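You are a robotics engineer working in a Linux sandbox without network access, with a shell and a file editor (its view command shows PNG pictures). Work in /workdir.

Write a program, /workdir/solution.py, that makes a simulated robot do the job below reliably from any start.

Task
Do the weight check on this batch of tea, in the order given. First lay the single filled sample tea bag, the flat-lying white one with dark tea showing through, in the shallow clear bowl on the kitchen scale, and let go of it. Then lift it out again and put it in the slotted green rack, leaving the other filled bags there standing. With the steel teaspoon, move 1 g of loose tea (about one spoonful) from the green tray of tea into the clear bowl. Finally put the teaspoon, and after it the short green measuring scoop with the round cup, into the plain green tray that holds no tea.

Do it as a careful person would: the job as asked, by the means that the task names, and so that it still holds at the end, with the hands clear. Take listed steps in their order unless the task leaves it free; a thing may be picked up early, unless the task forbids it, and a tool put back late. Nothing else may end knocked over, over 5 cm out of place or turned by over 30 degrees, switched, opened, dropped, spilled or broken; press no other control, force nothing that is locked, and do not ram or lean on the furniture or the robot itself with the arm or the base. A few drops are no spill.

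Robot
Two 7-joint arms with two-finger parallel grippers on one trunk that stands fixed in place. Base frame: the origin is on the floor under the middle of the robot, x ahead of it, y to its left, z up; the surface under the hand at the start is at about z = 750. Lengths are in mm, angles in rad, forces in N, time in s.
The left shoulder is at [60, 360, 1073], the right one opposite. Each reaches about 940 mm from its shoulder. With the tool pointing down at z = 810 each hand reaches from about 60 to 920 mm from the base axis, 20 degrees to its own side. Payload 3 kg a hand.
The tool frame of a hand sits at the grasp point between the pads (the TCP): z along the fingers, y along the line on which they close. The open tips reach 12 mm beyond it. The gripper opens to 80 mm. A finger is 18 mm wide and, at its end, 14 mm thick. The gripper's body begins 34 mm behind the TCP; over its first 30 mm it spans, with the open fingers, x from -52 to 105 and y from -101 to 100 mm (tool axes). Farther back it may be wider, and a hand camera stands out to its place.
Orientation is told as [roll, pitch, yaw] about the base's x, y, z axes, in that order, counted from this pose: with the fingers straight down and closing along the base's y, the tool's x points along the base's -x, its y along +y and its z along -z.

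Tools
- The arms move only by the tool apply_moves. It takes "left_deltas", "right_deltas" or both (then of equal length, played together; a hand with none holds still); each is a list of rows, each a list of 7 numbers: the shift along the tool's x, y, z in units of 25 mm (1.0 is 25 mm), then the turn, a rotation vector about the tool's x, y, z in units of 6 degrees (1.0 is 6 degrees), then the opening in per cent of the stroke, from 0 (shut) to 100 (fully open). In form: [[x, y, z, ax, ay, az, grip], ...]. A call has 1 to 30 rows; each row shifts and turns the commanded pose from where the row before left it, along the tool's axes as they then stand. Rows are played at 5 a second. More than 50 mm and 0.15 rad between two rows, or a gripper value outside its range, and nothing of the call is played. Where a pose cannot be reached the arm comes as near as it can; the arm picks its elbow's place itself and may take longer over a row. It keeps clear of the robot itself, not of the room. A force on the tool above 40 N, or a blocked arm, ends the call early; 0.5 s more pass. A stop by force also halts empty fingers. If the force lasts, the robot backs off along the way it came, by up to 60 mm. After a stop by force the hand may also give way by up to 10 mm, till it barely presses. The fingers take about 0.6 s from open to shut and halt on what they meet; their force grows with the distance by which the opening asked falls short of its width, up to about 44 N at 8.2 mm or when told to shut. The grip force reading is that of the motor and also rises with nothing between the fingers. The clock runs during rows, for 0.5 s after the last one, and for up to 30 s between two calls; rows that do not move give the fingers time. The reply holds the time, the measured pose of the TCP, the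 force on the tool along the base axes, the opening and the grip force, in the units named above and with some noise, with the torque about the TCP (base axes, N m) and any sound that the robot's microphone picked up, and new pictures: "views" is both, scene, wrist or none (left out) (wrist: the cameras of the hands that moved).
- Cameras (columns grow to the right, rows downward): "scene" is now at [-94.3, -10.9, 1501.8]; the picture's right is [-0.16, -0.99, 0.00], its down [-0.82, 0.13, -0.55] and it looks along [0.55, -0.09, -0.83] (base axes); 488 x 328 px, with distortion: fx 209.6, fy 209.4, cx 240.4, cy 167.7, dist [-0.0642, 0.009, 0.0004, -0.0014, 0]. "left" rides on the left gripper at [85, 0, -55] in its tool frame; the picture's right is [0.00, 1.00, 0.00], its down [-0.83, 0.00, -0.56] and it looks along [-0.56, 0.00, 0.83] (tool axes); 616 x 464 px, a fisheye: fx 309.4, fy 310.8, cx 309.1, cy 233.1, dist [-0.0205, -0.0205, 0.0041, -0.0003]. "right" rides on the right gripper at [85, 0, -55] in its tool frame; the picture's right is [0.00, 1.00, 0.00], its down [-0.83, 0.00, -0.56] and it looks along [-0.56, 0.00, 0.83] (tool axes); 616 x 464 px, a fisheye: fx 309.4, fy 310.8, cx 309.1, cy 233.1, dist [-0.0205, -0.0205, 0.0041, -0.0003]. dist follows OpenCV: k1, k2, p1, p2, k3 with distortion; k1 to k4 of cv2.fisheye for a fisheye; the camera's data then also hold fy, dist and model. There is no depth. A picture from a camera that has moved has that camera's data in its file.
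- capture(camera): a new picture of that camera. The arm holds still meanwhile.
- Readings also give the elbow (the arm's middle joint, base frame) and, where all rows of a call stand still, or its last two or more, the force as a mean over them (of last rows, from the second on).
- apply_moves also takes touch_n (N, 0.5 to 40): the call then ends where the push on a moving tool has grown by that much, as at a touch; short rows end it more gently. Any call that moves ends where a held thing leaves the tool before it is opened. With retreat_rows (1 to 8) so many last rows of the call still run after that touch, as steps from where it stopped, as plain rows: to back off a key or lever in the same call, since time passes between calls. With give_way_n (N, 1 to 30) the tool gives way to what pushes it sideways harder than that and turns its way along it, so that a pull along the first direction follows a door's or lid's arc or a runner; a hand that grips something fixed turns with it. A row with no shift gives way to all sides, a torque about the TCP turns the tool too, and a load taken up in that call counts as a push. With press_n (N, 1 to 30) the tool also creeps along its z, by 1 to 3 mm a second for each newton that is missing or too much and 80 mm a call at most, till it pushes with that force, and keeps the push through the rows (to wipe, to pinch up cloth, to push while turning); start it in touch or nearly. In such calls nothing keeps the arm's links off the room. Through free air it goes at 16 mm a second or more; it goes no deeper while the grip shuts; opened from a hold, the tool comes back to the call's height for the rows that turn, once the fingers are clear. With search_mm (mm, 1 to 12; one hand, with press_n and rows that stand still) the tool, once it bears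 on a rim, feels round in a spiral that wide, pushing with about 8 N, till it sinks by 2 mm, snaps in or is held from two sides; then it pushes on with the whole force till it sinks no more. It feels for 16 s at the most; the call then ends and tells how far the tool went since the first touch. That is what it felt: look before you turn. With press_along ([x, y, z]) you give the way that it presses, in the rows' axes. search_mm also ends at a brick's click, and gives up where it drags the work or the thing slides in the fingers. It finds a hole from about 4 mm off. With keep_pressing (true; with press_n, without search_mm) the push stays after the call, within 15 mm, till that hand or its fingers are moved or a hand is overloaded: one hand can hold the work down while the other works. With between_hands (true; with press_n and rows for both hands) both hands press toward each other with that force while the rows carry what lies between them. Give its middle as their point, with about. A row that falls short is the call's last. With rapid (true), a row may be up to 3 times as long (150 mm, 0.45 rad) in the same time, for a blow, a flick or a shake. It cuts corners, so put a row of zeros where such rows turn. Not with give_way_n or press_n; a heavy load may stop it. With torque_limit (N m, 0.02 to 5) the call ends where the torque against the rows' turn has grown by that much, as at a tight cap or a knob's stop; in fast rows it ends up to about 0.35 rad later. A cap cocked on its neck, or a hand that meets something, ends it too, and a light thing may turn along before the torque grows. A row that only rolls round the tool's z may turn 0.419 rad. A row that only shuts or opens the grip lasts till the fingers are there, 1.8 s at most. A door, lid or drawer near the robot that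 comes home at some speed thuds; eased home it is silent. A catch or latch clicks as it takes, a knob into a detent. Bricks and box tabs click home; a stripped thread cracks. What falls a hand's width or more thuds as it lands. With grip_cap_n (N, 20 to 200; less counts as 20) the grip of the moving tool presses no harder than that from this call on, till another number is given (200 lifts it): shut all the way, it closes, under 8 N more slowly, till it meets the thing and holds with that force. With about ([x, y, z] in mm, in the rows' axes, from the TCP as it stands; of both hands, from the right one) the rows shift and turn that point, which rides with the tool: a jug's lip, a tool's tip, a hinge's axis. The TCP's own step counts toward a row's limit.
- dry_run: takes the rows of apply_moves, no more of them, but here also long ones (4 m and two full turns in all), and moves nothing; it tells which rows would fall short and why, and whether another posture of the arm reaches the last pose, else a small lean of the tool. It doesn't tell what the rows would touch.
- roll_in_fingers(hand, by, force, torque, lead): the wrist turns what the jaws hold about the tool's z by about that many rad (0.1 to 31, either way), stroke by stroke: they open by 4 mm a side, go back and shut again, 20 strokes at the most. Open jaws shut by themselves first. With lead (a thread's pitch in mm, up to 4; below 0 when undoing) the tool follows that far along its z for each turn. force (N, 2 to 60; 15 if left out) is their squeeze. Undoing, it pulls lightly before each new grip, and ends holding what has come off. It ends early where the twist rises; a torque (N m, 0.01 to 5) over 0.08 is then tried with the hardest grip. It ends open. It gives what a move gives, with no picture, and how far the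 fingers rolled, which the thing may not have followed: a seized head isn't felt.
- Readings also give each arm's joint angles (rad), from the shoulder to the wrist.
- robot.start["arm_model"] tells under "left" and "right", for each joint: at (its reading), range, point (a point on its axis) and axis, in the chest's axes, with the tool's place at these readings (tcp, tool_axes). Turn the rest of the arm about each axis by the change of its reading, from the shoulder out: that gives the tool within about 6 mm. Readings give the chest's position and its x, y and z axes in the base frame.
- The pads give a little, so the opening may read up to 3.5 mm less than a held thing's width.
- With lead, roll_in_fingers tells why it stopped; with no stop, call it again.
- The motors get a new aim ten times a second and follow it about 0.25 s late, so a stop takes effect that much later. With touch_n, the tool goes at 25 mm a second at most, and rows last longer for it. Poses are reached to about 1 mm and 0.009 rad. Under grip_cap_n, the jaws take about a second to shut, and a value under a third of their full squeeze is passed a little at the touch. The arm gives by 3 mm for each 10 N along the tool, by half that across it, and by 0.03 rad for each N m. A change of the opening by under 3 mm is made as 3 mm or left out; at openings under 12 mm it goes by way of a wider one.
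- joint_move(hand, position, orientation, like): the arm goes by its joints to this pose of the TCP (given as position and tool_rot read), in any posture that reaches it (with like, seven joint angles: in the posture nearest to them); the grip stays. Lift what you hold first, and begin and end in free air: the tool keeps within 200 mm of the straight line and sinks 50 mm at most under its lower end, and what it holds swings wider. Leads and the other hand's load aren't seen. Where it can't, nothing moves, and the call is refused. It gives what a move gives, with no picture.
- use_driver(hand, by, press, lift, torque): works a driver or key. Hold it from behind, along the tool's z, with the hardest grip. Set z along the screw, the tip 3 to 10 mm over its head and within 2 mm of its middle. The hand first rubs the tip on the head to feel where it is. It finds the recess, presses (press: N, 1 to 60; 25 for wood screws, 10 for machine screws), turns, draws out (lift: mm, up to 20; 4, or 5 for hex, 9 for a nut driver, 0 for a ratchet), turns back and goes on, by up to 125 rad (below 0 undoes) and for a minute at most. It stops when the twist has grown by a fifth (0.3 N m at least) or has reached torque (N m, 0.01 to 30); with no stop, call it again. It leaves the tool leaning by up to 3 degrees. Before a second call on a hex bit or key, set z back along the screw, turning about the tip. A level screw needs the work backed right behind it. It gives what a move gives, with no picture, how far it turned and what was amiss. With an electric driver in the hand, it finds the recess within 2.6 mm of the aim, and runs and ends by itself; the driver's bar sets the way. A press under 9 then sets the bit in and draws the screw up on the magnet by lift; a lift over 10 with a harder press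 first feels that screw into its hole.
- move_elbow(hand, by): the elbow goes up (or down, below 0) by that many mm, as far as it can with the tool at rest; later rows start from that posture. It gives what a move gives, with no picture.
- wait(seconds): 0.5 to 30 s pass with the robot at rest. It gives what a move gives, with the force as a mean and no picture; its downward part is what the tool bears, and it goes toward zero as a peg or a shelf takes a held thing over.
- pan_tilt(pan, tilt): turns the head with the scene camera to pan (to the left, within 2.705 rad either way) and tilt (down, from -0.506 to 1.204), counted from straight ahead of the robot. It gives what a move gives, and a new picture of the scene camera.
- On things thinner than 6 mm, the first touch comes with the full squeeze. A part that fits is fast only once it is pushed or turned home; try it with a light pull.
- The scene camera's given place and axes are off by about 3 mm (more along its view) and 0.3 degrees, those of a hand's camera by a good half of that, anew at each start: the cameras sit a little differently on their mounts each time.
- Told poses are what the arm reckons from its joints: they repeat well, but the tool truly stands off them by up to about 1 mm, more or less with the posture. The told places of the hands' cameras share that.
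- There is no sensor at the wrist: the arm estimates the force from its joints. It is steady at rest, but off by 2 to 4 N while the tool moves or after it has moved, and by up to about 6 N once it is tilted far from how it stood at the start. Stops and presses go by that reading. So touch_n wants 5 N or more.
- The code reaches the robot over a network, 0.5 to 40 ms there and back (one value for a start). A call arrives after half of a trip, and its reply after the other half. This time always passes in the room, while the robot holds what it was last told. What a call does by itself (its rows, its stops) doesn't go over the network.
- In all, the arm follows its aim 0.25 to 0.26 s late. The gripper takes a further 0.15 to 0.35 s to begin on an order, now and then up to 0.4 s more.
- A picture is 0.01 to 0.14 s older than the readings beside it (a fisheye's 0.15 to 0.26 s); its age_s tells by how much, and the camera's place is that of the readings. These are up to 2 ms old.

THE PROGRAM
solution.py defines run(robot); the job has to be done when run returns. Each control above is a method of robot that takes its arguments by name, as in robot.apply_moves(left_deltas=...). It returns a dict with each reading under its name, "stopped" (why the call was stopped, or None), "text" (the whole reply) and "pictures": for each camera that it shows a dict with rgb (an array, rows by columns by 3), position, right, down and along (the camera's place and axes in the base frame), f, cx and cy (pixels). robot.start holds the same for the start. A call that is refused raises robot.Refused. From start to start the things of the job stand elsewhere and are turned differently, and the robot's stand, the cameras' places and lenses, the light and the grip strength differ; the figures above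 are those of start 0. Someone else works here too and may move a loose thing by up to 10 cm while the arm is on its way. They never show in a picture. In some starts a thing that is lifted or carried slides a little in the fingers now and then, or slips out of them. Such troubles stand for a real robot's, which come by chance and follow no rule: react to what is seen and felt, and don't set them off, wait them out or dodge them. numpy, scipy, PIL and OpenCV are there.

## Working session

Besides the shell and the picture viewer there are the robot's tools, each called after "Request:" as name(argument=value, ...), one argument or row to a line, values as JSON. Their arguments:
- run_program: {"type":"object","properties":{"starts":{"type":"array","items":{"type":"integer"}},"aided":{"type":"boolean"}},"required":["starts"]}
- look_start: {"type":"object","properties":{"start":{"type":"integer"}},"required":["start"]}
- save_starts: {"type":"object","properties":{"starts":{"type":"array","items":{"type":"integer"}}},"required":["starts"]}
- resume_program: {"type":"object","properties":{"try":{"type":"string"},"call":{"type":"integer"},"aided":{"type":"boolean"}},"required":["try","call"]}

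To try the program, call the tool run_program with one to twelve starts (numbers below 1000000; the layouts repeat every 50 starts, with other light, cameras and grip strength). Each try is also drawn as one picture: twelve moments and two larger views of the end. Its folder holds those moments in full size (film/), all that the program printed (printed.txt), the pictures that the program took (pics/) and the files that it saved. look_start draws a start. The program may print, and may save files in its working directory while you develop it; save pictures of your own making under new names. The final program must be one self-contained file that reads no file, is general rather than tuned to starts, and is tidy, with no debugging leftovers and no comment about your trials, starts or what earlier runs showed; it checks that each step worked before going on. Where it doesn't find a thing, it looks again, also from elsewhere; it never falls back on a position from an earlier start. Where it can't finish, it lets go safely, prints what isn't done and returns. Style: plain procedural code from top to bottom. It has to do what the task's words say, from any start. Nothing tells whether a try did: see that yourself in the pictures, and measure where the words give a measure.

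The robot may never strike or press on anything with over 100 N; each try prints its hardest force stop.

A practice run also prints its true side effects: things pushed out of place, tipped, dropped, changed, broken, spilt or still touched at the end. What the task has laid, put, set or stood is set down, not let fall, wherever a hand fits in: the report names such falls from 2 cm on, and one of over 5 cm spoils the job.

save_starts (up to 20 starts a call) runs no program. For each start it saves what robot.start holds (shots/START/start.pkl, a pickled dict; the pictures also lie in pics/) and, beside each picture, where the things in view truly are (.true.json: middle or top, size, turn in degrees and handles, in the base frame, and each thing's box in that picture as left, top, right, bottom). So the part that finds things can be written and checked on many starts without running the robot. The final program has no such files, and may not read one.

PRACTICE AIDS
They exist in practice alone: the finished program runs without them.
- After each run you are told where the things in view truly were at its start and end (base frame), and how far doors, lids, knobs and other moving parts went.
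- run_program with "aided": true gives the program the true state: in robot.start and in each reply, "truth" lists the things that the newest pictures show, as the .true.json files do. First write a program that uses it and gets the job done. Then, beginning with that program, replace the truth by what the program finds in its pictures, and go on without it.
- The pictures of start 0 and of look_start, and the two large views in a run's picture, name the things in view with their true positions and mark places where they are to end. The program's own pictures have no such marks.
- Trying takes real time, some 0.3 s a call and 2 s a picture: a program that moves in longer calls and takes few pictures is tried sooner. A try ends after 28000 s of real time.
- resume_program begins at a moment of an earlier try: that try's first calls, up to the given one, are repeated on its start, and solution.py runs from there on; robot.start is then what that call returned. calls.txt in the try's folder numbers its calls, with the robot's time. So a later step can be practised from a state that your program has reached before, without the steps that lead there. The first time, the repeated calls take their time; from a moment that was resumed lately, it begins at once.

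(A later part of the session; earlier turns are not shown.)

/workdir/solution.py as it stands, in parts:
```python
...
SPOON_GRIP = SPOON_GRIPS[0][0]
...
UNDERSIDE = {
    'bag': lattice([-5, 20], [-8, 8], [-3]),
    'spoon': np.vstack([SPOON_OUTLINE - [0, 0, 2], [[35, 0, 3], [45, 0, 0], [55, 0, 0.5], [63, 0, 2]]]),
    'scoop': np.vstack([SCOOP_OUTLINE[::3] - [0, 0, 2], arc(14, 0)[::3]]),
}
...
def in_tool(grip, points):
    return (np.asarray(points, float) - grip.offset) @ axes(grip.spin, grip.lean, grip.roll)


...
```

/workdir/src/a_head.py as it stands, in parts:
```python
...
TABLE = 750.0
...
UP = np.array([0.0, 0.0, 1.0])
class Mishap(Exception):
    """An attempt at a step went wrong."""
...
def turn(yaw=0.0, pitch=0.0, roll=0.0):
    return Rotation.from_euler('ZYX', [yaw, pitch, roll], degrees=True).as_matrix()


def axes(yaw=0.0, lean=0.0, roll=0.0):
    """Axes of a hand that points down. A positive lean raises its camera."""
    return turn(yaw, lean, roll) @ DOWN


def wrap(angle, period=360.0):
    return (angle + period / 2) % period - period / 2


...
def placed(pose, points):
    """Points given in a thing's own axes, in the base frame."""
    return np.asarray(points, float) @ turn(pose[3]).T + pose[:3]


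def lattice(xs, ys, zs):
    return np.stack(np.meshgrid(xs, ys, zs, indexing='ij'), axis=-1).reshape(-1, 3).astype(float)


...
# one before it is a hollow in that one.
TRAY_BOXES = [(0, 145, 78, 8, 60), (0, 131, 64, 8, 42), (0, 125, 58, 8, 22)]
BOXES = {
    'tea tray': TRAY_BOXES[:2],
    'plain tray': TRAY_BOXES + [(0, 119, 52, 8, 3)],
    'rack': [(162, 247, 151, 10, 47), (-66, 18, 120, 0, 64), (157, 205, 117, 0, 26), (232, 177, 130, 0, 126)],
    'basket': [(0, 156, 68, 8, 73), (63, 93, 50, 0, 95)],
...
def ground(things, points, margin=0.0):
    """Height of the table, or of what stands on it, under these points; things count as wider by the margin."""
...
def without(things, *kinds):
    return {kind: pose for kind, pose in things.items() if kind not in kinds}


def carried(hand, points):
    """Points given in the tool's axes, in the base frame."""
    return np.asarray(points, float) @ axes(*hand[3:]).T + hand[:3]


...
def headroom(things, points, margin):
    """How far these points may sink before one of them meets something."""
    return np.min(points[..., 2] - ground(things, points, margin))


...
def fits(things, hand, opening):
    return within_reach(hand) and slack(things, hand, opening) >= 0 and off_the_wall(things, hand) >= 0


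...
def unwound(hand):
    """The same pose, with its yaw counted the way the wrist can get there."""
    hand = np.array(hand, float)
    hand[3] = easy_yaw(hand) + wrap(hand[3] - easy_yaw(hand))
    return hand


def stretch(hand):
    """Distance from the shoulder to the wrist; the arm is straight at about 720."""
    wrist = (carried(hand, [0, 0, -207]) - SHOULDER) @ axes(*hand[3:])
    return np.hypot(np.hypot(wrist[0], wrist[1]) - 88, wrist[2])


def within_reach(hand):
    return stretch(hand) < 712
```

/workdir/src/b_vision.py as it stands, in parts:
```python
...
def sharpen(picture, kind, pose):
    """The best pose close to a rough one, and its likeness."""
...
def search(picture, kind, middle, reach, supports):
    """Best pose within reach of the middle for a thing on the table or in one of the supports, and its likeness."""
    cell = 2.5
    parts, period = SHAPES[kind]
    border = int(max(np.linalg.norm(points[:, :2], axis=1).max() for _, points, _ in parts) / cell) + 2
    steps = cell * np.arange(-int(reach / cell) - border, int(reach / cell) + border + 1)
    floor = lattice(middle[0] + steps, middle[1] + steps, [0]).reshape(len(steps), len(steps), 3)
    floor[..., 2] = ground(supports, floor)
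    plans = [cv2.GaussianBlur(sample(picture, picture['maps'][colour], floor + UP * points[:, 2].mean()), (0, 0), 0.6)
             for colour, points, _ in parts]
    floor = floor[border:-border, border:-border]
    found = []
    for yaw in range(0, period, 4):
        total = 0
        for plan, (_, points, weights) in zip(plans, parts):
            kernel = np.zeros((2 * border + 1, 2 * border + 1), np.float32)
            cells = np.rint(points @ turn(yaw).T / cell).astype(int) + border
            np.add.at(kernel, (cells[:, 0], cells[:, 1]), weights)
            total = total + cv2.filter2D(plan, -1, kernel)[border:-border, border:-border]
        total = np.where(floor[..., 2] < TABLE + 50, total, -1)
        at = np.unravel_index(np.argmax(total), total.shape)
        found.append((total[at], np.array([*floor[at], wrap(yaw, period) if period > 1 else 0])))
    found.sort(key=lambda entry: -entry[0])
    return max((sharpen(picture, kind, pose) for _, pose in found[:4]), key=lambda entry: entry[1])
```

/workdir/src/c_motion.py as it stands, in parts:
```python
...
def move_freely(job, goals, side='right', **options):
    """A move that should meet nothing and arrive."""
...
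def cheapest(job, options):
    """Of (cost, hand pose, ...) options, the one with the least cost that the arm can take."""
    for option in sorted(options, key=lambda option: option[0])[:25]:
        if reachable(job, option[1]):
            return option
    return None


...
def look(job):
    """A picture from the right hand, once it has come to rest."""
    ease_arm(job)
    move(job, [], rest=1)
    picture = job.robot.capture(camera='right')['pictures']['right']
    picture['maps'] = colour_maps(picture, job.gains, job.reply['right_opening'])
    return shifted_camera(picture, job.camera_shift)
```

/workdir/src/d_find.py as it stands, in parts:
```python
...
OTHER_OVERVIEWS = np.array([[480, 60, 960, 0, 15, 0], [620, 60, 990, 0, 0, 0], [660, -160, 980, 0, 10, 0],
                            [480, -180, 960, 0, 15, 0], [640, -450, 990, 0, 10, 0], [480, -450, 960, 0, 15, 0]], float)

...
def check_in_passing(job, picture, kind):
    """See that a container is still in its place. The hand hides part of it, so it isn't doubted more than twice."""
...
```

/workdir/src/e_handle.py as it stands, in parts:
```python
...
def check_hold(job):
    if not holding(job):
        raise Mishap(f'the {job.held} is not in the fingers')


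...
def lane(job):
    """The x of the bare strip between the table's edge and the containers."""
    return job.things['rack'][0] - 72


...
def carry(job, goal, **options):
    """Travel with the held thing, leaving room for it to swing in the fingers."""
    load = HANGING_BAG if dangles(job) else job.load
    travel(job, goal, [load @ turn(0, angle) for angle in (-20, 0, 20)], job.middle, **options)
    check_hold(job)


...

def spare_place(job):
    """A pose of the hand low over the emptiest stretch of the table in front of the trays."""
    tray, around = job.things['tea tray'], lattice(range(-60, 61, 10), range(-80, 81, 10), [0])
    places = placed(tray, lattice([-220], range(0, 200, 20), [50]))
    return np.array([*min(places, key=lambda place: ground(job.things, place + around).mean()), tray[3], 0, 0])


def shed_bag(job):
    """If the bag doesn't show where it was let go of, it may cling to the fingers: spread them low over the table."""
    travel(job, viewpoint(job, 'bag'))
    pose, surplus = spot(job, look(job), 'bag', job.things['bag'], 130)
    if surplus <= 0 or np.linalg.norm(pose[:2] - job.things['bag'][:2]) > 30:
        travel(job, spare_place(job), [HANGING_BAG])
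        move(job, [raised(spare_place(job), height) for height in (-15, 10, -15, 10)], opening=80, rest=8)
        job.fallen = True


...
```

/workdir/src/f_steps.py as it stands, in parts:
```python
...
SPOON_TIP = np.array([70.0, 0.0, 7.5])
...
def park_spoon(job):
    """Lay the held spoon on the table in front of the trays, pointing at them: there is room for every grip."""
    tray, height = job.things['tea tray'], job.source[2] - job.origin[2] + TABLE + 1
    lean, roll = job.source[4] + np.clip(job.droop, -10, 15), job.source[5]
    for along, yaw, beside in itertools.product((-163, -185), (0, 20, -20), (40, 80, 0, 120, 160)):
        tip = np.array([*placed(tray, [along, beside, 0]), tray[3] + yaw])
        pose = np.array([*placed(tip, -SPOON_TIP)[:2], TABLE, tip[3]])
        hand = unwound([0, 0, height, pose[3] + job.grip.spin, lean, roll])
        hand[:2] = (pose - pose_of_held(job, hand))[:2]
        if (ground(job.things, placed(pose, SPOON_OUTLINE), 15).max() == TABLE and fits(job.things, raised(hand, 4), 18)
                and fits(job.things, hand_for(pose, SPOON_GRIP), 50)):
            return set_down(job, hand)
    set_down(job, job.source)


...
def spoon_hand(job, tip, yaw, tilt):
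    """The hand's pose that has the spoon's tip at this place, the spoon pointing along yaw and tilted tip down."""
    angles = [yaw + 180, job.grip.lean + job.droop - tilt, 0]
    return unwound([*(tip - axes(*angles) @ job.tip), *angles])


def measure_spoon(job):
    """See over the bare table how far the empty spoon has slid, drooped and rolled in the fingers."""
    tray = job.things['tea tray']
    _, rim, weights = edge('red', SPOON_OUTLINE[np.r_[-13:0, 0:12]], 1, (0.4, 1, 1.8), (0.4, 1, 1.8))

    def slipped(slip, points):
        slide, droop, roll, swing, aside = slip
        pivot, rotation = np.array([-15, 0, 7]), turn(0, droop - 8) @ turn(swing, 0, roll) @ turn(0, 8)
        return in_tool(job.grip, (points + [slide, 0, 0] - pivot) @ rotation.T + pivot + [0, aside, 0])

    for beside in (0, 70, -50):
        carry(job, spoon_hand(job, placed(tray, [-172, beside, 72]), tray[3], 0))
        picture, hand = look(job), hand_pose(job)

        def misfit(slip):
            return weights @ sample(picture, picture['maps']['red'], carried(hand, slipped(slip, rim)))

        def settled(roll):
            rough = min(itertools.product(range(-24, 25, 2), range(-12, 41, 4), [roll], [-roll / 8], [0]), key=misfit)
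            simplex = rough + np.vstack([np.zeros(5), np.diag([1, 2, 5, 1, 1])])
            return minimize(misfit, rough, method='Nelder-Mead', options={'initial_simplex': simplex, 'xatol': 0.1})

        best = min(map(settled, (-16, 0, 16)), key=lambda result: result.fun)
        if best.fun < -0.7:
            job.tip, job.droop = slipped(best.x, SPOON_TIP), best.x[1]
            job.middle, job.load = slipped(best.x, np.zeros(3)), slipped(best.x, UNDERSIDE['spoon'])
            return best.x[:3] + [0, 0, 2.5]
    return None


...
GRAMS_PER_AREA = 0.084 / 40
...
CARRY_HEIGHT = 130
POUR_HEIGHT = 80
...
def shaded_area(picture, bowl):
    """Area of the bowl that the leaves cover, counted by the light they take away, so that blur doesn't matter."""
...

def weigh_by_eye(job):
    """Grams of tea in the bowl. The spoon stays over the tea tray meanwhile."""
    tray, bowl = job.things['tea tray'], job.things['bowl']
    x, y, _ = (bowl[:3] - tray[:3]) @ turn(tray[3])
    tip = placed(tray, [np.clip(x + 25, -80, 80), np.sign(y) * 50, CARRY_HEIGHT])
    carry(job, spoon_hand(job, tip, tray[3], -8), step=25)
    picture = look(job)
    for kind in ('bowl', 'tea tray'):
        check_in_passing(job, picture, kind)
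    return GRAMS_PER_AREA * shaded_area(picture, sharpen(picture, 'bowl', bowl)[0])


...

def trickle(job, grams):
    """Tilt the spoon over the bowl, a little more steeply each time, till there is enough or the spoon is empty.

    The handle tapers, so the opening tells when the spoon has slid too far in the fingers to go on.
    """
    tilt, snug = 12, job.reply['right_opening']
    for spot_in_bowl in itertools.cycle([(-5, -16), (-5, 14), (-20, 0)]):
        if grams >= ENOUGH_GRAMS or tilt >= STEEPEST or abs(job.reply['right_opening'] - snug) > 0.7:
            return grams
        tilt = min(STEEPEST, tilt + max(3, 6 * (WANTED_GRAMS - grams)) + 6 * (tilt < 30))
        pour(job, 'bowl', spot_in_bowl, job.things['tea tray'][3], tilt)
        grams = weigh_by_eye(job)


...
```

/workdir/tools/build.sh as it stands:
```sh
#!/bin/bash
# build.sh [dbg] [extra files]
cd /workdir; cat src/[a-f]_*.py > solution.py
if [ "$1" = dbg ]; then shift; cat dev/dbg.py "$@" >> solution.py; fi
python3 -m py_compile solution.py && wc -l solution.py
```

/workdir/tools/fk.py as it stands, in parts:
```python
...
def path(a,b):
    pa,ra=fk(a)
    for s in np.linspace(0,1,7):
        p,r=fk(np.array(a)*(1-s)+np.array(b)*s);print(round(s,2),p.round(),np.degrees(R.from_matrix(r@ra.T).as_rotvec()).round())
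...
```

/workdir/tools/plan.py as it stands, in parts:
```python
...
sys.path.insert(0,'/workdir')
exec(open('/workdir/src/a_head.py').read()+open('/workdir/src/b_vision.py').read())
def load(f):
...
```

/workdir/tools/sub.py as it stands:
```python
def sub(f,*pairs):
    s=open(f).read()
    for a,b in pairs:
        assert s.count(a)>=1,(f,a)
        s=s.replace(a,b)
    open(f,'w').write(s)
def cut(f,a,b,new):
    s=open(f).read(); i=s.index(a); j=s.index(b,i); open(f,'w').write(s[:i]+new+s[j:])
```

View /workdir/view/a.png

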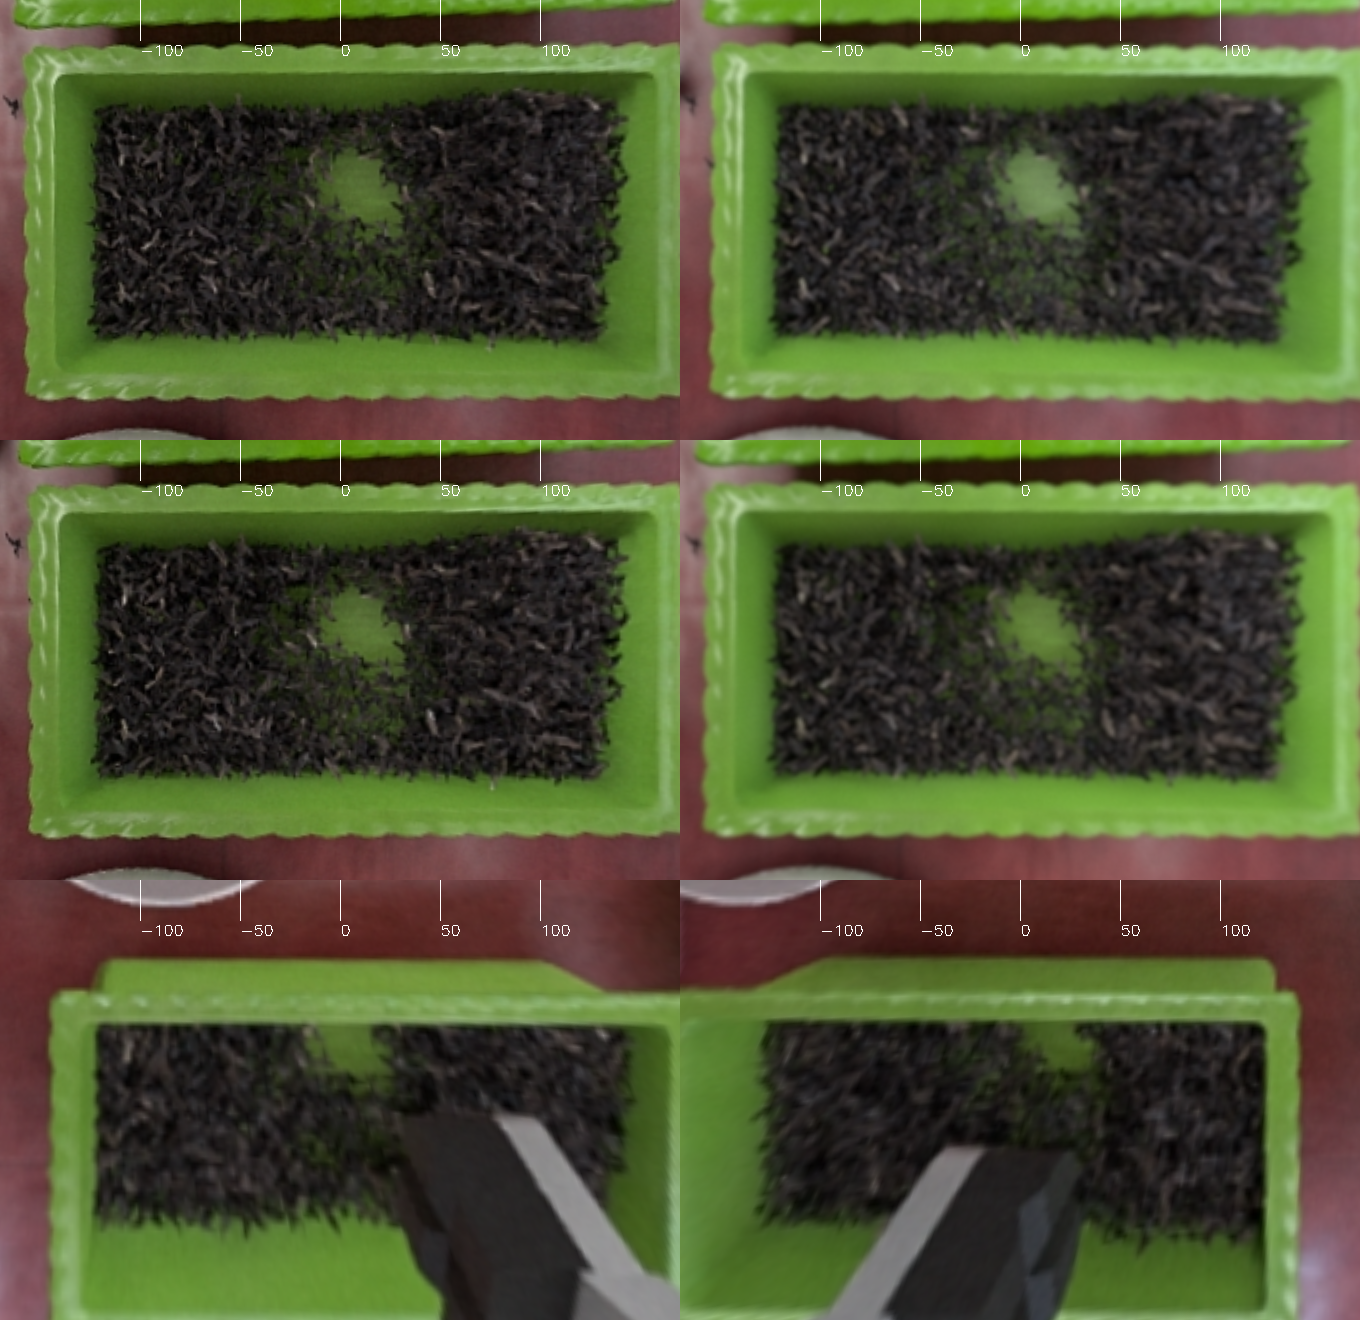

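```bash
cd /workdir; cat tools/sub.py; cat dev/t0.py; cat > /tmp/e.py <<'EOF'
import sys; sys.path.insert(0,'tools')
from sub import sub, cut
sub('src/a_head.py',
("""    'plain tray': TRAY_BOXES + [(0, 119, 52, 8, 3)],
""","""    'plain tray': TRAY_BOXES,
    'bare tea tray': TRAY_BOXES,
"""),
("TRAY_BOXES = [(0, 145, 78, 8, 60), (0, 131, 64, 8, 42), (0, 125, 58, 8, 22)]","TRAY_BOXES = [(0, 145, 78, 8, 60), (0, 131, 64, 8, 42), (0, 125, 58, 8, 22), (0, 119, 52, 8, 3)]"))
sub('src/b_vision.py',
("wrap(yaw, period) if period > 1 else 0]","wrap(yaw + 45, period) - 45 if period > 1 else 0]"))
sub('src/d_find.py',
("""[640, -450, 990, 0, 10, 0], [480, -450, 960, 0, 15, 0]], float)""",
 """[480, -450, 960, 0, 15, 0], [640, -450, 990, 0, 10, 0],
                            [800, -300, 1010, 170, 25, 0], [780, -50, 1010, 180, 25, 0]], float)"""))
cut('src/e_handle.py','def spare_place(job):','def shed_bag(job):','''def bare_places(job):
    """Places in the lane between the bag and the scale, those with the most bare table round them first."""
    places = lattice([lane(job)], job.things['rack'][1] - [355, 395, 315, 435, 275, 235], [TABLE])
    around = lattice(range(-50, 81, 10), range(-70, 71, 10), [0])
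    return sorted(places, key=lambda place: ground(job.things, place + around).mean())


def spare_place(job):
    """A pose of the hand low over bare table."""
    return np.array([*(bare_places(job)[0] + [16, 0, 50]), 0, 0, 0])


''')
sub('src/f_steps.py',
("""    tray, height = job.things['tea tray'], job.source[2] - job.origin[2] + TABLE + 1
""","""    height = job.source[2] - job.origin[2] + TABLE + 1
"""),
("""    for along, yaw, beside in itertools.product((-163, -185), (0, 20, -20), (40, 80, 0, 120, 160)):
        tip = np.array([*placed(tray, [along, beside, 0]), tray[3] + yaw])
        pose = np.array([*placed(tip, -SPOON_TIP)[:2], TABLE, tip[3]])
""","""    for ahead, yaw, place in itertools.product((73, 51), (0, 20, -20), bare_places(job)):
        pose = np.array([*(place + [ahead, 0, 0] - turn(yaw) @ SPOON_TIP)[:2], TABLE, yaw])
"""),
('''tilted tip down."""
    angles = [yaw + 180, job.grip.lean + job.droop - tilt, 0]
    return unwound([*(tip - axes(*angles) @ job.tip), *angles])
''','''tilted tip down.

    Where the arm is too short for that, the hand rolls toward the shoulder.
    """
    def rolled(roll):
        angles = [yaw + 180, job.grip.lean + job.droop - tilt, roll]
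        return unwound([*(tip - axes(*angles) @ job.tip), *angles])

    side = min((-1, 1), key=lambda roll: stretch(rolled(roll)))
    return next((hand for hand in map(rolled, side * np.arange(0, 25, 2)) if stretch(hand) < 708), rolled(0))
'''),
("""    tray = job.things['tea tray']
    _, rim, weights""","""    _, rim, weights"""),
("""    for beside in (0, 70, -50):
        carry(job, spoon_hand(job, placed(tray, [-172, beside, 72]), tray[3], 0))
""","""    for place in bare_places(job)[:3]:
        carry(job, spoon_hand(job, place + [64, 0, 72], 0, 0))
"""),
("pour(job, 'bowl', spot_in_bowl, job.things['tea tray'][3], tilt)","pour(job, placed([*job.things['bowl'][:3], spoon_yaw(job)], spot_in_bowl), spoon_yaw(job), tilt)"),
("[(-5, -16), (-5, 14), (-20, 0)]","[(-5, -16, 0), (-5, 14, 0), (-20, 0, 0)]"),
)
cut('src/f_steps.py','def weigh_by_eye(job):','def trickle(job, grams):','''def spoon_yaw(job):
    """The way the spoon points between the tray and the bowl: along the tray, as far as that is within easy reach."""
    return np.clip(job.things['tea tray'][3], -60, 30)


def weigh_by_eye(job):
    """Grams of tea in the bowl. The spoon stays over the tea tray meanwhile, if that is close enough to the bowl."""
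    tray, bowl = job.things['tea tray'], job.things['bowl']
    x, y, _ = (bowl[:3] - tray[:3]) @ turn(tray[3])
    away = placed(tray, [np.clip(x + 25, -80, 80), np.clip(y, -50, 50), 0]) - bowl[:3]
    tip = bowl[:3] + away * min(1, 170 / np.linalg.norm(away)) + UP * CARRY_HEIGHT
    carry(job, spoon_hand(job, tip, spoon_yaw(job), -8), step=25)
    picture = look(job)
    for kind in ('bowl', 'tea tray'):
        check_in_passing(job, picture, kind)
    return GRAMS_PER_AREA * shaded_area(picture, sharpen(picture, 'bowl', bowl)[0])


def plan_stroke(job, beside, reach):
    """Poses of the hand that push the spoon from the middle of the tray into the heap ahead and lift it out level.

    Where the tray is hard to reach, the spoon is held aslant, so that the hand has to roll as little as can be.
    """
    tray, options = job.things['tea tray'], []
    things = {**without(job.things, 'tea tray'), 'bare tea tray': tray}
    stroke = [(33, 100, 0), (33, 57, 20), (33, 21, 20), (reach, 20.5, 12), (reach + 3, 52, 0), (reach, 90, -8),
              (reach - 40, CARRY_HEIGHT, -8)]
    for aside, slant in itertools.product({beside, beside / 2, 0}, range(-40, 41, 5)):
        hands = [spoon_hand(job, placed(tray, [along, aside, height]), tray[3] + slant, tilt)
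                 for along, height, tilt in stroke]
        if all(fits(things, hand, 6) and headroom(things, carried(hand, job.load), 4) > 0 for hand in hands):
            options.append((max(abs(hand[5]) for hand in hands) + abs(slant) / 10 + abs(aside - beside), hands))
    if not options:
        raise Mishap('the tea cannot be reached')
    return min(options, key=lambda option: option[0])[1]


def dig(job, beside, reach):
    """Fetch a spoonful from this far beside the tray's middle line and this far along it."""
    job.digs += 1
    above, tilted, lowered, *scooping, lifted = plan_stroke(job, beside, reach)
    carry(job, above)
    job.laden = True
    move_freely(job, [tilted])
    move_freely(job, [lowered], step=12)
    move_freely(job, scooping, step=8, twist=3)
    move_freely(job, [lifted], step=22)
    check_hold(job)


def pour(job, place, yaw, tilt):
    """Tilt the spoon this far with its tip over a place, and level it again."""
    def at(height, tip_tilt):
        return spoon_hand(job, place + UP * height, yaw, tip_tilt)

    carry(job, at(CARRY_HEIGHT, -8), step=25)
    move_freely(job, [at(POUR_HEIGHT + 10, 14), at(POUR_HEIGHT, tilt)], step=15, twist=5, rest=2)
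    move_freely(job, [at(POUR_HEIGHT + 10, 14), at(CARRY_HEIGHT, -8)], step=20)
    check_hold(job)


def empty_spoon(job):
    """Tip what is left on the spoon back into the tea tray."""
    tray, job.laden, options = job.things['tea tray'], False, []
    for slant, along, beside in itertools.product(range(-90, 46, 15), (-55, -30, 20, 60), (0, -25, 25)):
        place, yaw = placed(tray, [along, beside, 0]), tray[3] + slant
        level = spoon_hand(job, place + UP * CARRY_HEIGHT, yaw, -8)
        tipped = spoon_hand(job, place + UP * POUR_HEIGHT, yaw, 68)
        if within_reach(level) and fits(job.things, tipped, 6):
            cost = abs(level[5]) + abs(tipped[5]) + (abs(slant) + abs(along + 30) + 3 * abs(beside)) / 10
            options.append((cost, tipped, place, yaw))
    best = cheapest(job, options)
    if not best:
        raise Mishap('the spoon cannot be tipped over the tea tray')
    pour(job, *best[2:], 68)


''')
EOF
python3 /tmp/e.py; tools/build.sh; awk 'length>120' src/*.py
```

```text
def sub(f,*pairs):
    s=open(f).read()
    for a,b in pairs:
        assert s.count(a)>=1,(f,a)
        s=s.replace(a,b)
    open(f,'w').write(s)
def cut(f,a,b,new):
    s=open(f).read(); i=s.index(a); j=s.index(b,i); open(f,'w').write(s[:i]+new+s[j:])

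def setup(robot):
    job = SimpleNamespace(robot=robot, reply=robot.start, opening={'left': 80, 'right': robot.start['right_opening']}, camera_shift=np.zeros(3),
                          gains=np.ones(3), things={}, held=None, fallen=False, digs=0, doubts=[])
    DBG.job = job
    return job
def side_views(job):
    pose = job.things['spoon']
    for side in (90, -90):
        for lean in (-10,):
            yaw = pose[3] + side
            hand = unwound(hand_with_camera_at(pose[:3] + turn(yaw) @ [-130, 0, 150], yaw, lean))
            log('side view', hand, within_reach(hand))
            travel(job, hand, opening=80); look(job)
1273 solution.py
```

```bash
cd /workdir; cat > /tmp/b.py <<'EOF'
import sys,time; sys.path.insert(0,'/workdir')
exec(open('/workdir/solution.py').read())
np.set_printoptions(precision=0,suppress=True,linewidth=200)
def reachable(job,g): return True
got=[]
def pour(job,place,yaw,tilt): 
    print('   empty at',(place-job.things['tea tray'][:3])@turn(job.things['tea tray'][3]),yaw,[spoon_hand(job,place+UP*h,yaw,t)[5] for h,t in((130,-8),(90,14),(85,40),(80,68))],[round(stretch(spoon_hand(job,place+UP*h,yaw,t))) for h,t in((130,-8),(90,14),(85,40),(80,68))])
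for name,tray in (('usual',[752,-80,750,0]),('cross',[880,-169,750,-90])):
  for dx,dy in ((0,-50),(50,0),(50,-100),(-50,-100)):
   for droop in (0,9):
    o=np.array([dx,dy,0,0.])
    things={'tea tray':np.array(tray)+o,'plain tray':np.array([741,86,750,3.])+o,'rack':np.array([588,315,750,0.])+o,'basket':np.array([697,-412,750,0.])+o,'bowl':np.array([679,-264,750,0.])+o}
    job=SimpleNamespace(things=things,grip=SPOON_GRIP,droop=droop)
    pivot, rotation = np.array([-15, 0, 7]), turn(0, droop)
    sl=lambda p: in_tool(SPOON_GRIP,(p-pivot)@rotation.T+pivot)
    job.tip=sl(SPOON_TIP); job.load=sl(UNDERSIDE['spoon'])
    print(name,dx,dy,droop)
    t=time.time()
    for b in (0,-30,30):
        try:
            hs=plan_stroke(job,b,81)
            tip=(carried(hs[3],job.tip)-things['tea tray'][:3])@turn(tray[3])
            print('   ',b,'tip',tip,'yaw',hs[3][3]-180,'rolls',np.array([h[5] for h in hs]))
        except Mishap as m: print('   ',b,m)
    t1=time.time()
    try: empty_spoon(job)
    except Mishap as m: print('   ',m)
print(t1-t,time.time()-t1)
EOF
python3 /tmp/b.py
```

```text
usual 0 -50 0
    0 tip [81.  0. 20.] yaw 2.842170943040401e-14 rolls [0. 0. 0. 0. 0. 0. 0.]
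    -30 tip [ 81. -30.  20.] yaw 0.0 rolls [0. 0. 0. 0. 0. 0. 0.]
    30 tip [81. 30. 20.] yaw 0.0 rolls [0. 0. 0. 0. 0. 0. 0.]
   empty at [-30.   0.   0.] -45.0 [np.float64(0.0), np.float64(0.0), np.float64(0.0), np.float64(0.0)] [555, 575, 620, 687]
usual 0 -50 9
    0 tip [81.  0. 20.] yaw 0.0 rolls [0. 0. 0. 0. 0. 0. 0.]
    -30 tip [ 81. -30.  20.] yaw -15.0 rolls [0. 0. 0. 0. 0. 0. 0.]
    30 tip [81. 30. 20.] yaw 0.0 rolls [0. 0. 0. 0. 0. 0. 0.]
   empty at [-30.   0.   0.] -30.0 [np.float64(0.0), np.float64(0.0), np.float64(0.0), np.float64(0.0)] [502, 534, 601, 697]
usual 50 0 0
    0 tip [81. -0. 20.] yaw -2.842170943040401e-14 rolls [0. 0. 0. 0. 0. 0. 0.]
    -30 tip [ 81. -30.  20.] yaw 2.842170943040401e-14 rolls [0. 0. 0. 0. 0. 0. 0.]
    30 tip [81. 30. 20.] yaw 0.0 rolls [0. 0. 0. 0. 0. 0. 0.]
   empty at [-30.   0.   0.] -60.0 [np.float64(0.0), np.float64(0.0), np.float64(0.0), np.float64(-2.0)] [672, 669, 679, 701]
usual 50 0 9
    0 tip [81.  0. 20.] yaw 2.842170943040401e-14 rolls [0. 0. 0. 0. 0. 0. 0.]
    -30 tip [ 81. -30.  20.] yaw -15.0 rolls [0. 0. 0. 0. 0. 0. 0.]
    30 tip [81. 30. 20.] yaw 2.842170943040401e-14 rolls [0. 0. 0. 0. 0. 0. 0.]
   empty at [-30.   0.   0.] -60.0 [np.float64(0.0), np.float64(0.0), np.float64(0.0), np.float64(0.0)] [676, 669, 675, 701]
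usual 50 -100 0
    0 tip [81.  0. 20.] yaw 0.0 rolls [0. 0. 0. 0. 0. 0. 0.]
    -30 tip [ 81. -30.  20.] yaw 0.0 rolls [0. 0. 0. 0. 0. 0. 0.]
    30 tip [81. 30. 20.] yaw 0.0 rolls [0. 0. 0. 0. 0. 0. 0.]
   empty at [-30.   0.   0.] -60.0 [np.float64(0.0), np.float64(0.0), np.float64(0.0), np.float64(0.0)] [619, 625, 650, 697]
usual 50 -100 9
    0 tip [81.  0. 20.] yaw 0.0 rolls [0. 0. 0. 0. 0. 0. 0.]
    -30 tip [ 81. -30.  20.] yaw -15.0 rolls [0. 0. 0. 0. 0. 0. 0.]
    30 tip [81. 30. 20.] yaw -2.842170943040401e-14 rolls [0. 0. 0. 0. 0. 0. 0.]
   empty at [-30.   0.   0.] -60.0 [np.float64(0.0), np.float64(0.0), np.float64(0.0), np.float64(0.0)] [619, 622, 642, 685]
usual -50 -100 0
    0 tip [81.  0. 20.] yaw 2.842170943040401e-14 rolls [0. 0. 0. 0. 0. 0. 0.]
    -30 tip [ 81. -30.  20.] yaw 0.0 rolls [0. 0. 0. 0. 0. 0. 0.]
    30 tip [81. 30. 20.] yaw -2.842170943040401e-14 rolls [0. 0. 0. 0. 0. 0. 0.]
   empty at [-30.   0.   0.] 0.0 [np.float64(0.0), np.float64(0.0), np.float64(0.0), np.float64(0.0)] [390, 453, 567, 704]
usual -50 -100 9
    0 tip [81.  0. 20.] yaw 2.842170943040401e-14 rolls [0. 0. 0. 0. 0. 0. 0.]
    -30 tip [ 81. -30.  20.] yaw -15.0 rolls [0. 0. 0. 0. 0. 0. 0.]
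    30 tip [81. 30. 20.] yaw 0.0 rolls [0. 0. 0. 0. 0. 0. 0.]
   empty at [-30.   0.   0.] 0.0 [np.float64(0.0), np.float64(0.0), np.float64(0.0), np.float64(0.0)] [374, 425, 533, 672]
cross 0 -50 0
    0 tip [81. -0. 20.] yaw -70.0 rolls [-4. -6. -6. -2. -2.  0. -4.]
    -30 tip [ 81. -30.  20.] yaw -85.0 rolls [-6. -4. -4. -2. -4. -6. -8.]
    30 tip [81. 30. 20.] yaw -59.999999999999986 rolls [ -4. -10. -10.  -6.  -2.   0.  -2.]
   empty at [ 20. -25.   0.] -75.0 [np.float64(-4.0), np.float64(-2.0), np.float64(-4.0), np.float64(-8.0)] [700, 703, 701, 708]
cross 0 -50 9
    0 tip [81. -0. 20.] yaw -70.0 rolls [-4. -4. -6. -2.  0.  0. -4.]
    -30 tip [ 81. -30.  20.] yaw -90.0 rolls [-12.  -6.  -8.  -6. -10. -12. -14.]
    30 tip [81. 30. 20.] yaw -55.0 rolls [ 0. -6. -6.  0.  0.  0.  0.]
   empty at [-30. -25.   0.] -60.0 [np.float64(0.0), np.float64(0.0), np.float64(-4.0), np.float64(-14.0)] [688, 694, 702, 706]
cross 50 0 0
    0 the tea cannot be reached
    -30 the tea cannot be reached
    30 the tea cannot be reached
   empty at [ 20. -25.   0.] -75.0 [np.float64(-20.0), np.float64(-18.0), np.float64(-18.0), np.float64(-22.0)] [703, 704, 703, 703]
cross 50 0 9
    0 the tea cannot be reached
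    -30 the tea cannot be reached
    30 the tea cannot be reached
   empty at [ 60. -25.   0.] -75.0 [np.float64(-16.0), np.float64(-14.0), np.float64(-14.0), np.float64(-18.0)] [703, 704, 705, 707]
cross 50 -100 0
    0 the tea cannot be reached
    -30 the tea cannot be reached
    30 the tea cannot be reached
   empty at [-30. -25.   0.] -75.0 [np.float64(-14.0), np.float64(-14.0), np.float64(-16.0), np.float64(-22.0)] [707, 704, 702, 702]
cross 50 -100 9
    0 the tea cannot be reached
    -30 the tea cannot be reached
    30 the tea cannot be reached
   empty at [-30. -25.   0.] -75.0 [np.float64(-14.0), np.float64(-14.0), np.float64(-14.0), np.float64(-18.0)] [707, 701, 704, 707]
cross -50 -100 0
    0 tip [81. -0. 20.] yaw -85.0 rolls [0. 0. 0. 0. 0. 0. 0.]
    -30 tip [ 81. -30.  20.] yaw -90.0 rolls [0. 0. 0. 0. 0. 0. 0.]
    30 tip [81. 30. 20.] yaw -75.0 rolls [0. 0. 0. 0. 0. 0. 0.]
   empty at [-30.   0.   0.] -75.0 [np.float64(0.0), np.float64(0.0), np.float64(0.0), np.float64(-4.0)] [694, 687, 693, 700]
cross -50 -100 9
    0 tip [81. -0. 20.] yaw -80.0 rolls [0. 0. 0. 0. 0. 0. 0.]
    -30 tip [ 81. -30.  20.] yaw -90.0 rolls [0. 0. 0. 0. 0. 0. 0.]
    30 tip [81. 30. 20.] yaw -75.0 rolls [0. 0. 0. 0. 0. 0. 0.]
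   empty at [-30.   0.   0.] -75.0 [np.float64(0.0), np.float64(0.0), np.float64(0.0), np.float64(-2.0)] [699, 689, 690, 702]
1.2946693897247314 0.2751286029815674
```

```bash
cd /workdir; tools/build.sh dbg
```

```text
1349 solution.py
```

Request:
run_program(
  starts=[27,77],
  aided=true,
)

```text
start 27: the program ran to its end; ended at 825 s after 499 calls; force stops 1, the hardest at 40 N; side effects: none; picture: runs/073_start27/film.png
truly, at the start (base frame, mm): sample tea bag middle [540.0, 67.0, 757.0], turned -90.0 degrees; weighing bowl middle [679.0, -314.0, 801.0], turned -90.0 degrees; slotted rack middle [751.0, 265.0, 781.0], turned -90.0 degrees; teaspoon middle [500.0, -68.0, 757.0], turned 137.0 degrees; tea tray middle [880.0, -219.0, 780.0], turned 0.0 degrees; bright green tray middle [741.0, 36.0, 780.0], turned -87.0 degrees; measuring scoop middle [475.0, -311.0, 763.0], turned 5.0 degrees; filled tea bag middle [653.0, 173.0, 825.0], turned -89.0 degrees; filled tea bag middle [673.0, 174.0, 825.0], turned -90.0 degrees; filled tea bag middle [690.0, 173.0, 824.0], turned -89.0 degrees; filled tea bag middle [707.0, 172.0, 826.0], turned -90.0 degrees; filled tea bag middle [660.0, 250.0, 825.0], turned -89.0 degrees; tare button middle [589.0, -301.0, 772.0], slid to -0.0 (shut 0.0, open 2.0); power button middle [595.0, -281.0, 772.0], slid to -0.0 (shut 0.0, open 2.0); filled tea bag middle [677.0, 249.0, 826.0], turned -91.0 degrees; filled tea bag middle [728.0, 173.0, 825.0], turned -91.0 degrees
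truly, at the end (base frame, mm): sample tea bag middle [588.0, 212.0, 781.0]; weighing bowl middle [679.0, -314.0, 801.0], turned -90.0 degrees; slotted rack middle [751.0, 266.0, 781.0], turned -90.0 degrees; teaspoon middle [770.0, 11.0, 761.0], turned 3.0 degrees; tea tray middle [877.0, -221.0, 780.0], turned 1.0 degrees; bright green tray middle [741.0, 36.0, 780.0], turned -87.0 degrees; measuring scoop middle [671.0, 48.0, 767.0], turned 47.0 degrees; tare button middle [589.0, -301.0, 772.0], slid to -0.0 (shut 0.0, open 2.0); power button middle [595.0, -281.0, 772.0], slid to -0.0 (shut 0.0, open 2.0); kitchen scale middle [656.0, -308.0, 766.0], turned -105.0 degrees; empty tea bag middle [626.0, -452.0, 756.0]; empty tea bag middle [627.0, -456.0, 758.0]; empty tea bag middle [637.0, -466.0, 757.0]; pink basket middle [697.0, -462.0, 786.0], turned -91.0 degrees; empty tea bag middle [716.0, -465.0, 797.0]; bag bundle middle [745.0, -464.0, 798.0], turned -91.0 degrees
truly, parts that move: tare button slides from 0 (shut) to 2 (open) mm: -0 at the start, -0 to -0 on the way, -0 at the end; power button slides from 0 (shut) to 2 (open) mm: -0 at the start, -0 to -0 on the way, -0 at the end
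tea in the bowl: about 0.94 g
done

start 77: the program ran to its end; ended at 623 s after 383 calls; force stops 0; side effects: none; picture: runs/073_start77/film.png
truly, at the start (base frame, mm): sample tea bag middle [540.0, 67.0, 757.0], turned -90.0 degrees; weighing bowl middle [679.0, -314.0, 801.0], turned -90.0 degrees; slotted rack middle [751.0, 265.0, 781.0], turned -90.0 degrees; teaspoon middle [500.0, -68.0, 757.0], turned 137.0 degrees; tea tray middle [880.0, -219.0, 780.0], turned 0.0 degrees; bright green tray middle [741.0, 36.0, 780.0], turned -87.0 degrees; measuring scoop middle [475.0, -311.0, 763.0], turned 5.0 degrees; tare button middle [589.0, -301.0, 772.0], slid to -0.0 (shut 0.0, open 2.0); power button middle [595.0, -281.0, 772.0], slid to -0.0 (shut 0.0, open 2.0); kitchen scale middle [656.0, -308.0, 766.0], turned -105.0 degrees; filled tea bag middle [673.0, 174.0, 825.0], turned -90.0 degrees; filled tea bag middle [653.0, 173.0, 825.0], turned -89.0 degrees; filled tea bag middle [690.0, 173.0, 824.0], turned -89.0 degrees; filled tea bag middle [707.0, 172.0, 826.0], turned -90.0 degrees; filled tea bag middle [728.0, 173.0, 825.0], turned -91.0 degrees; filled tea bag middle [745.0, 173.0, 825.0], turned -90.0 degrees
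truly, at the end (base frame, mm): sample tea bag middle [589.0, 218.0, 782.0]; weighing bowl middle [679.0, -314.0, 801.0], turned -90.0 degrees; slotted rack middle [751.0, 265.0, 781.0], turned -90.0 degrees; teaspoon middle [766.0, 13.0, 761.0], turned 3.0 degrees; tea tray middle [880.0, -219.0, 780.0], turned 0.0 degrees; bright green tray middle [741.0, 36.0, 780.0], turned -87.0 degrees; measuring scoop middle [671.0, 43.0, 767.0], turned 56.0 degrees; tare button middle [589.0, -301.0, 772.0], slid to -0.0 (shut 0.0, open 2.0); power button middle [595.0, -281.0, 772.0], slid to -0.0 (shut 0.0, open 2.0); kitchen scale middle [656.0, -308.0, 766.0], turned -105.0 degrees; empty tea bag middle [626.0, -452.0, 756.0]; empty tea bag middle [627.0, -456.0, 758.0]; empty tea bag middle [637.0, -466.0, 757.0]; pink basket middle [697.0, -462.0, 786.0], turned -91.0 degrees; empty tea bag middle [716.0, -465.0, 797.0]; bag bundle middle [745.0, -464.0, 798.0], turned -91.0 degrees
truly, parts that move: tare button slides from 0 (shut) to 2 (open) mm: -0 at the start, -0 to -0 on the way, -0 at the end; power button slides from 0 (shut) to 2 (open) mm: -0 at the start, -0 to -0 on the way, -0 at the end
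tea in the bowl: about 1.27 g
done
```

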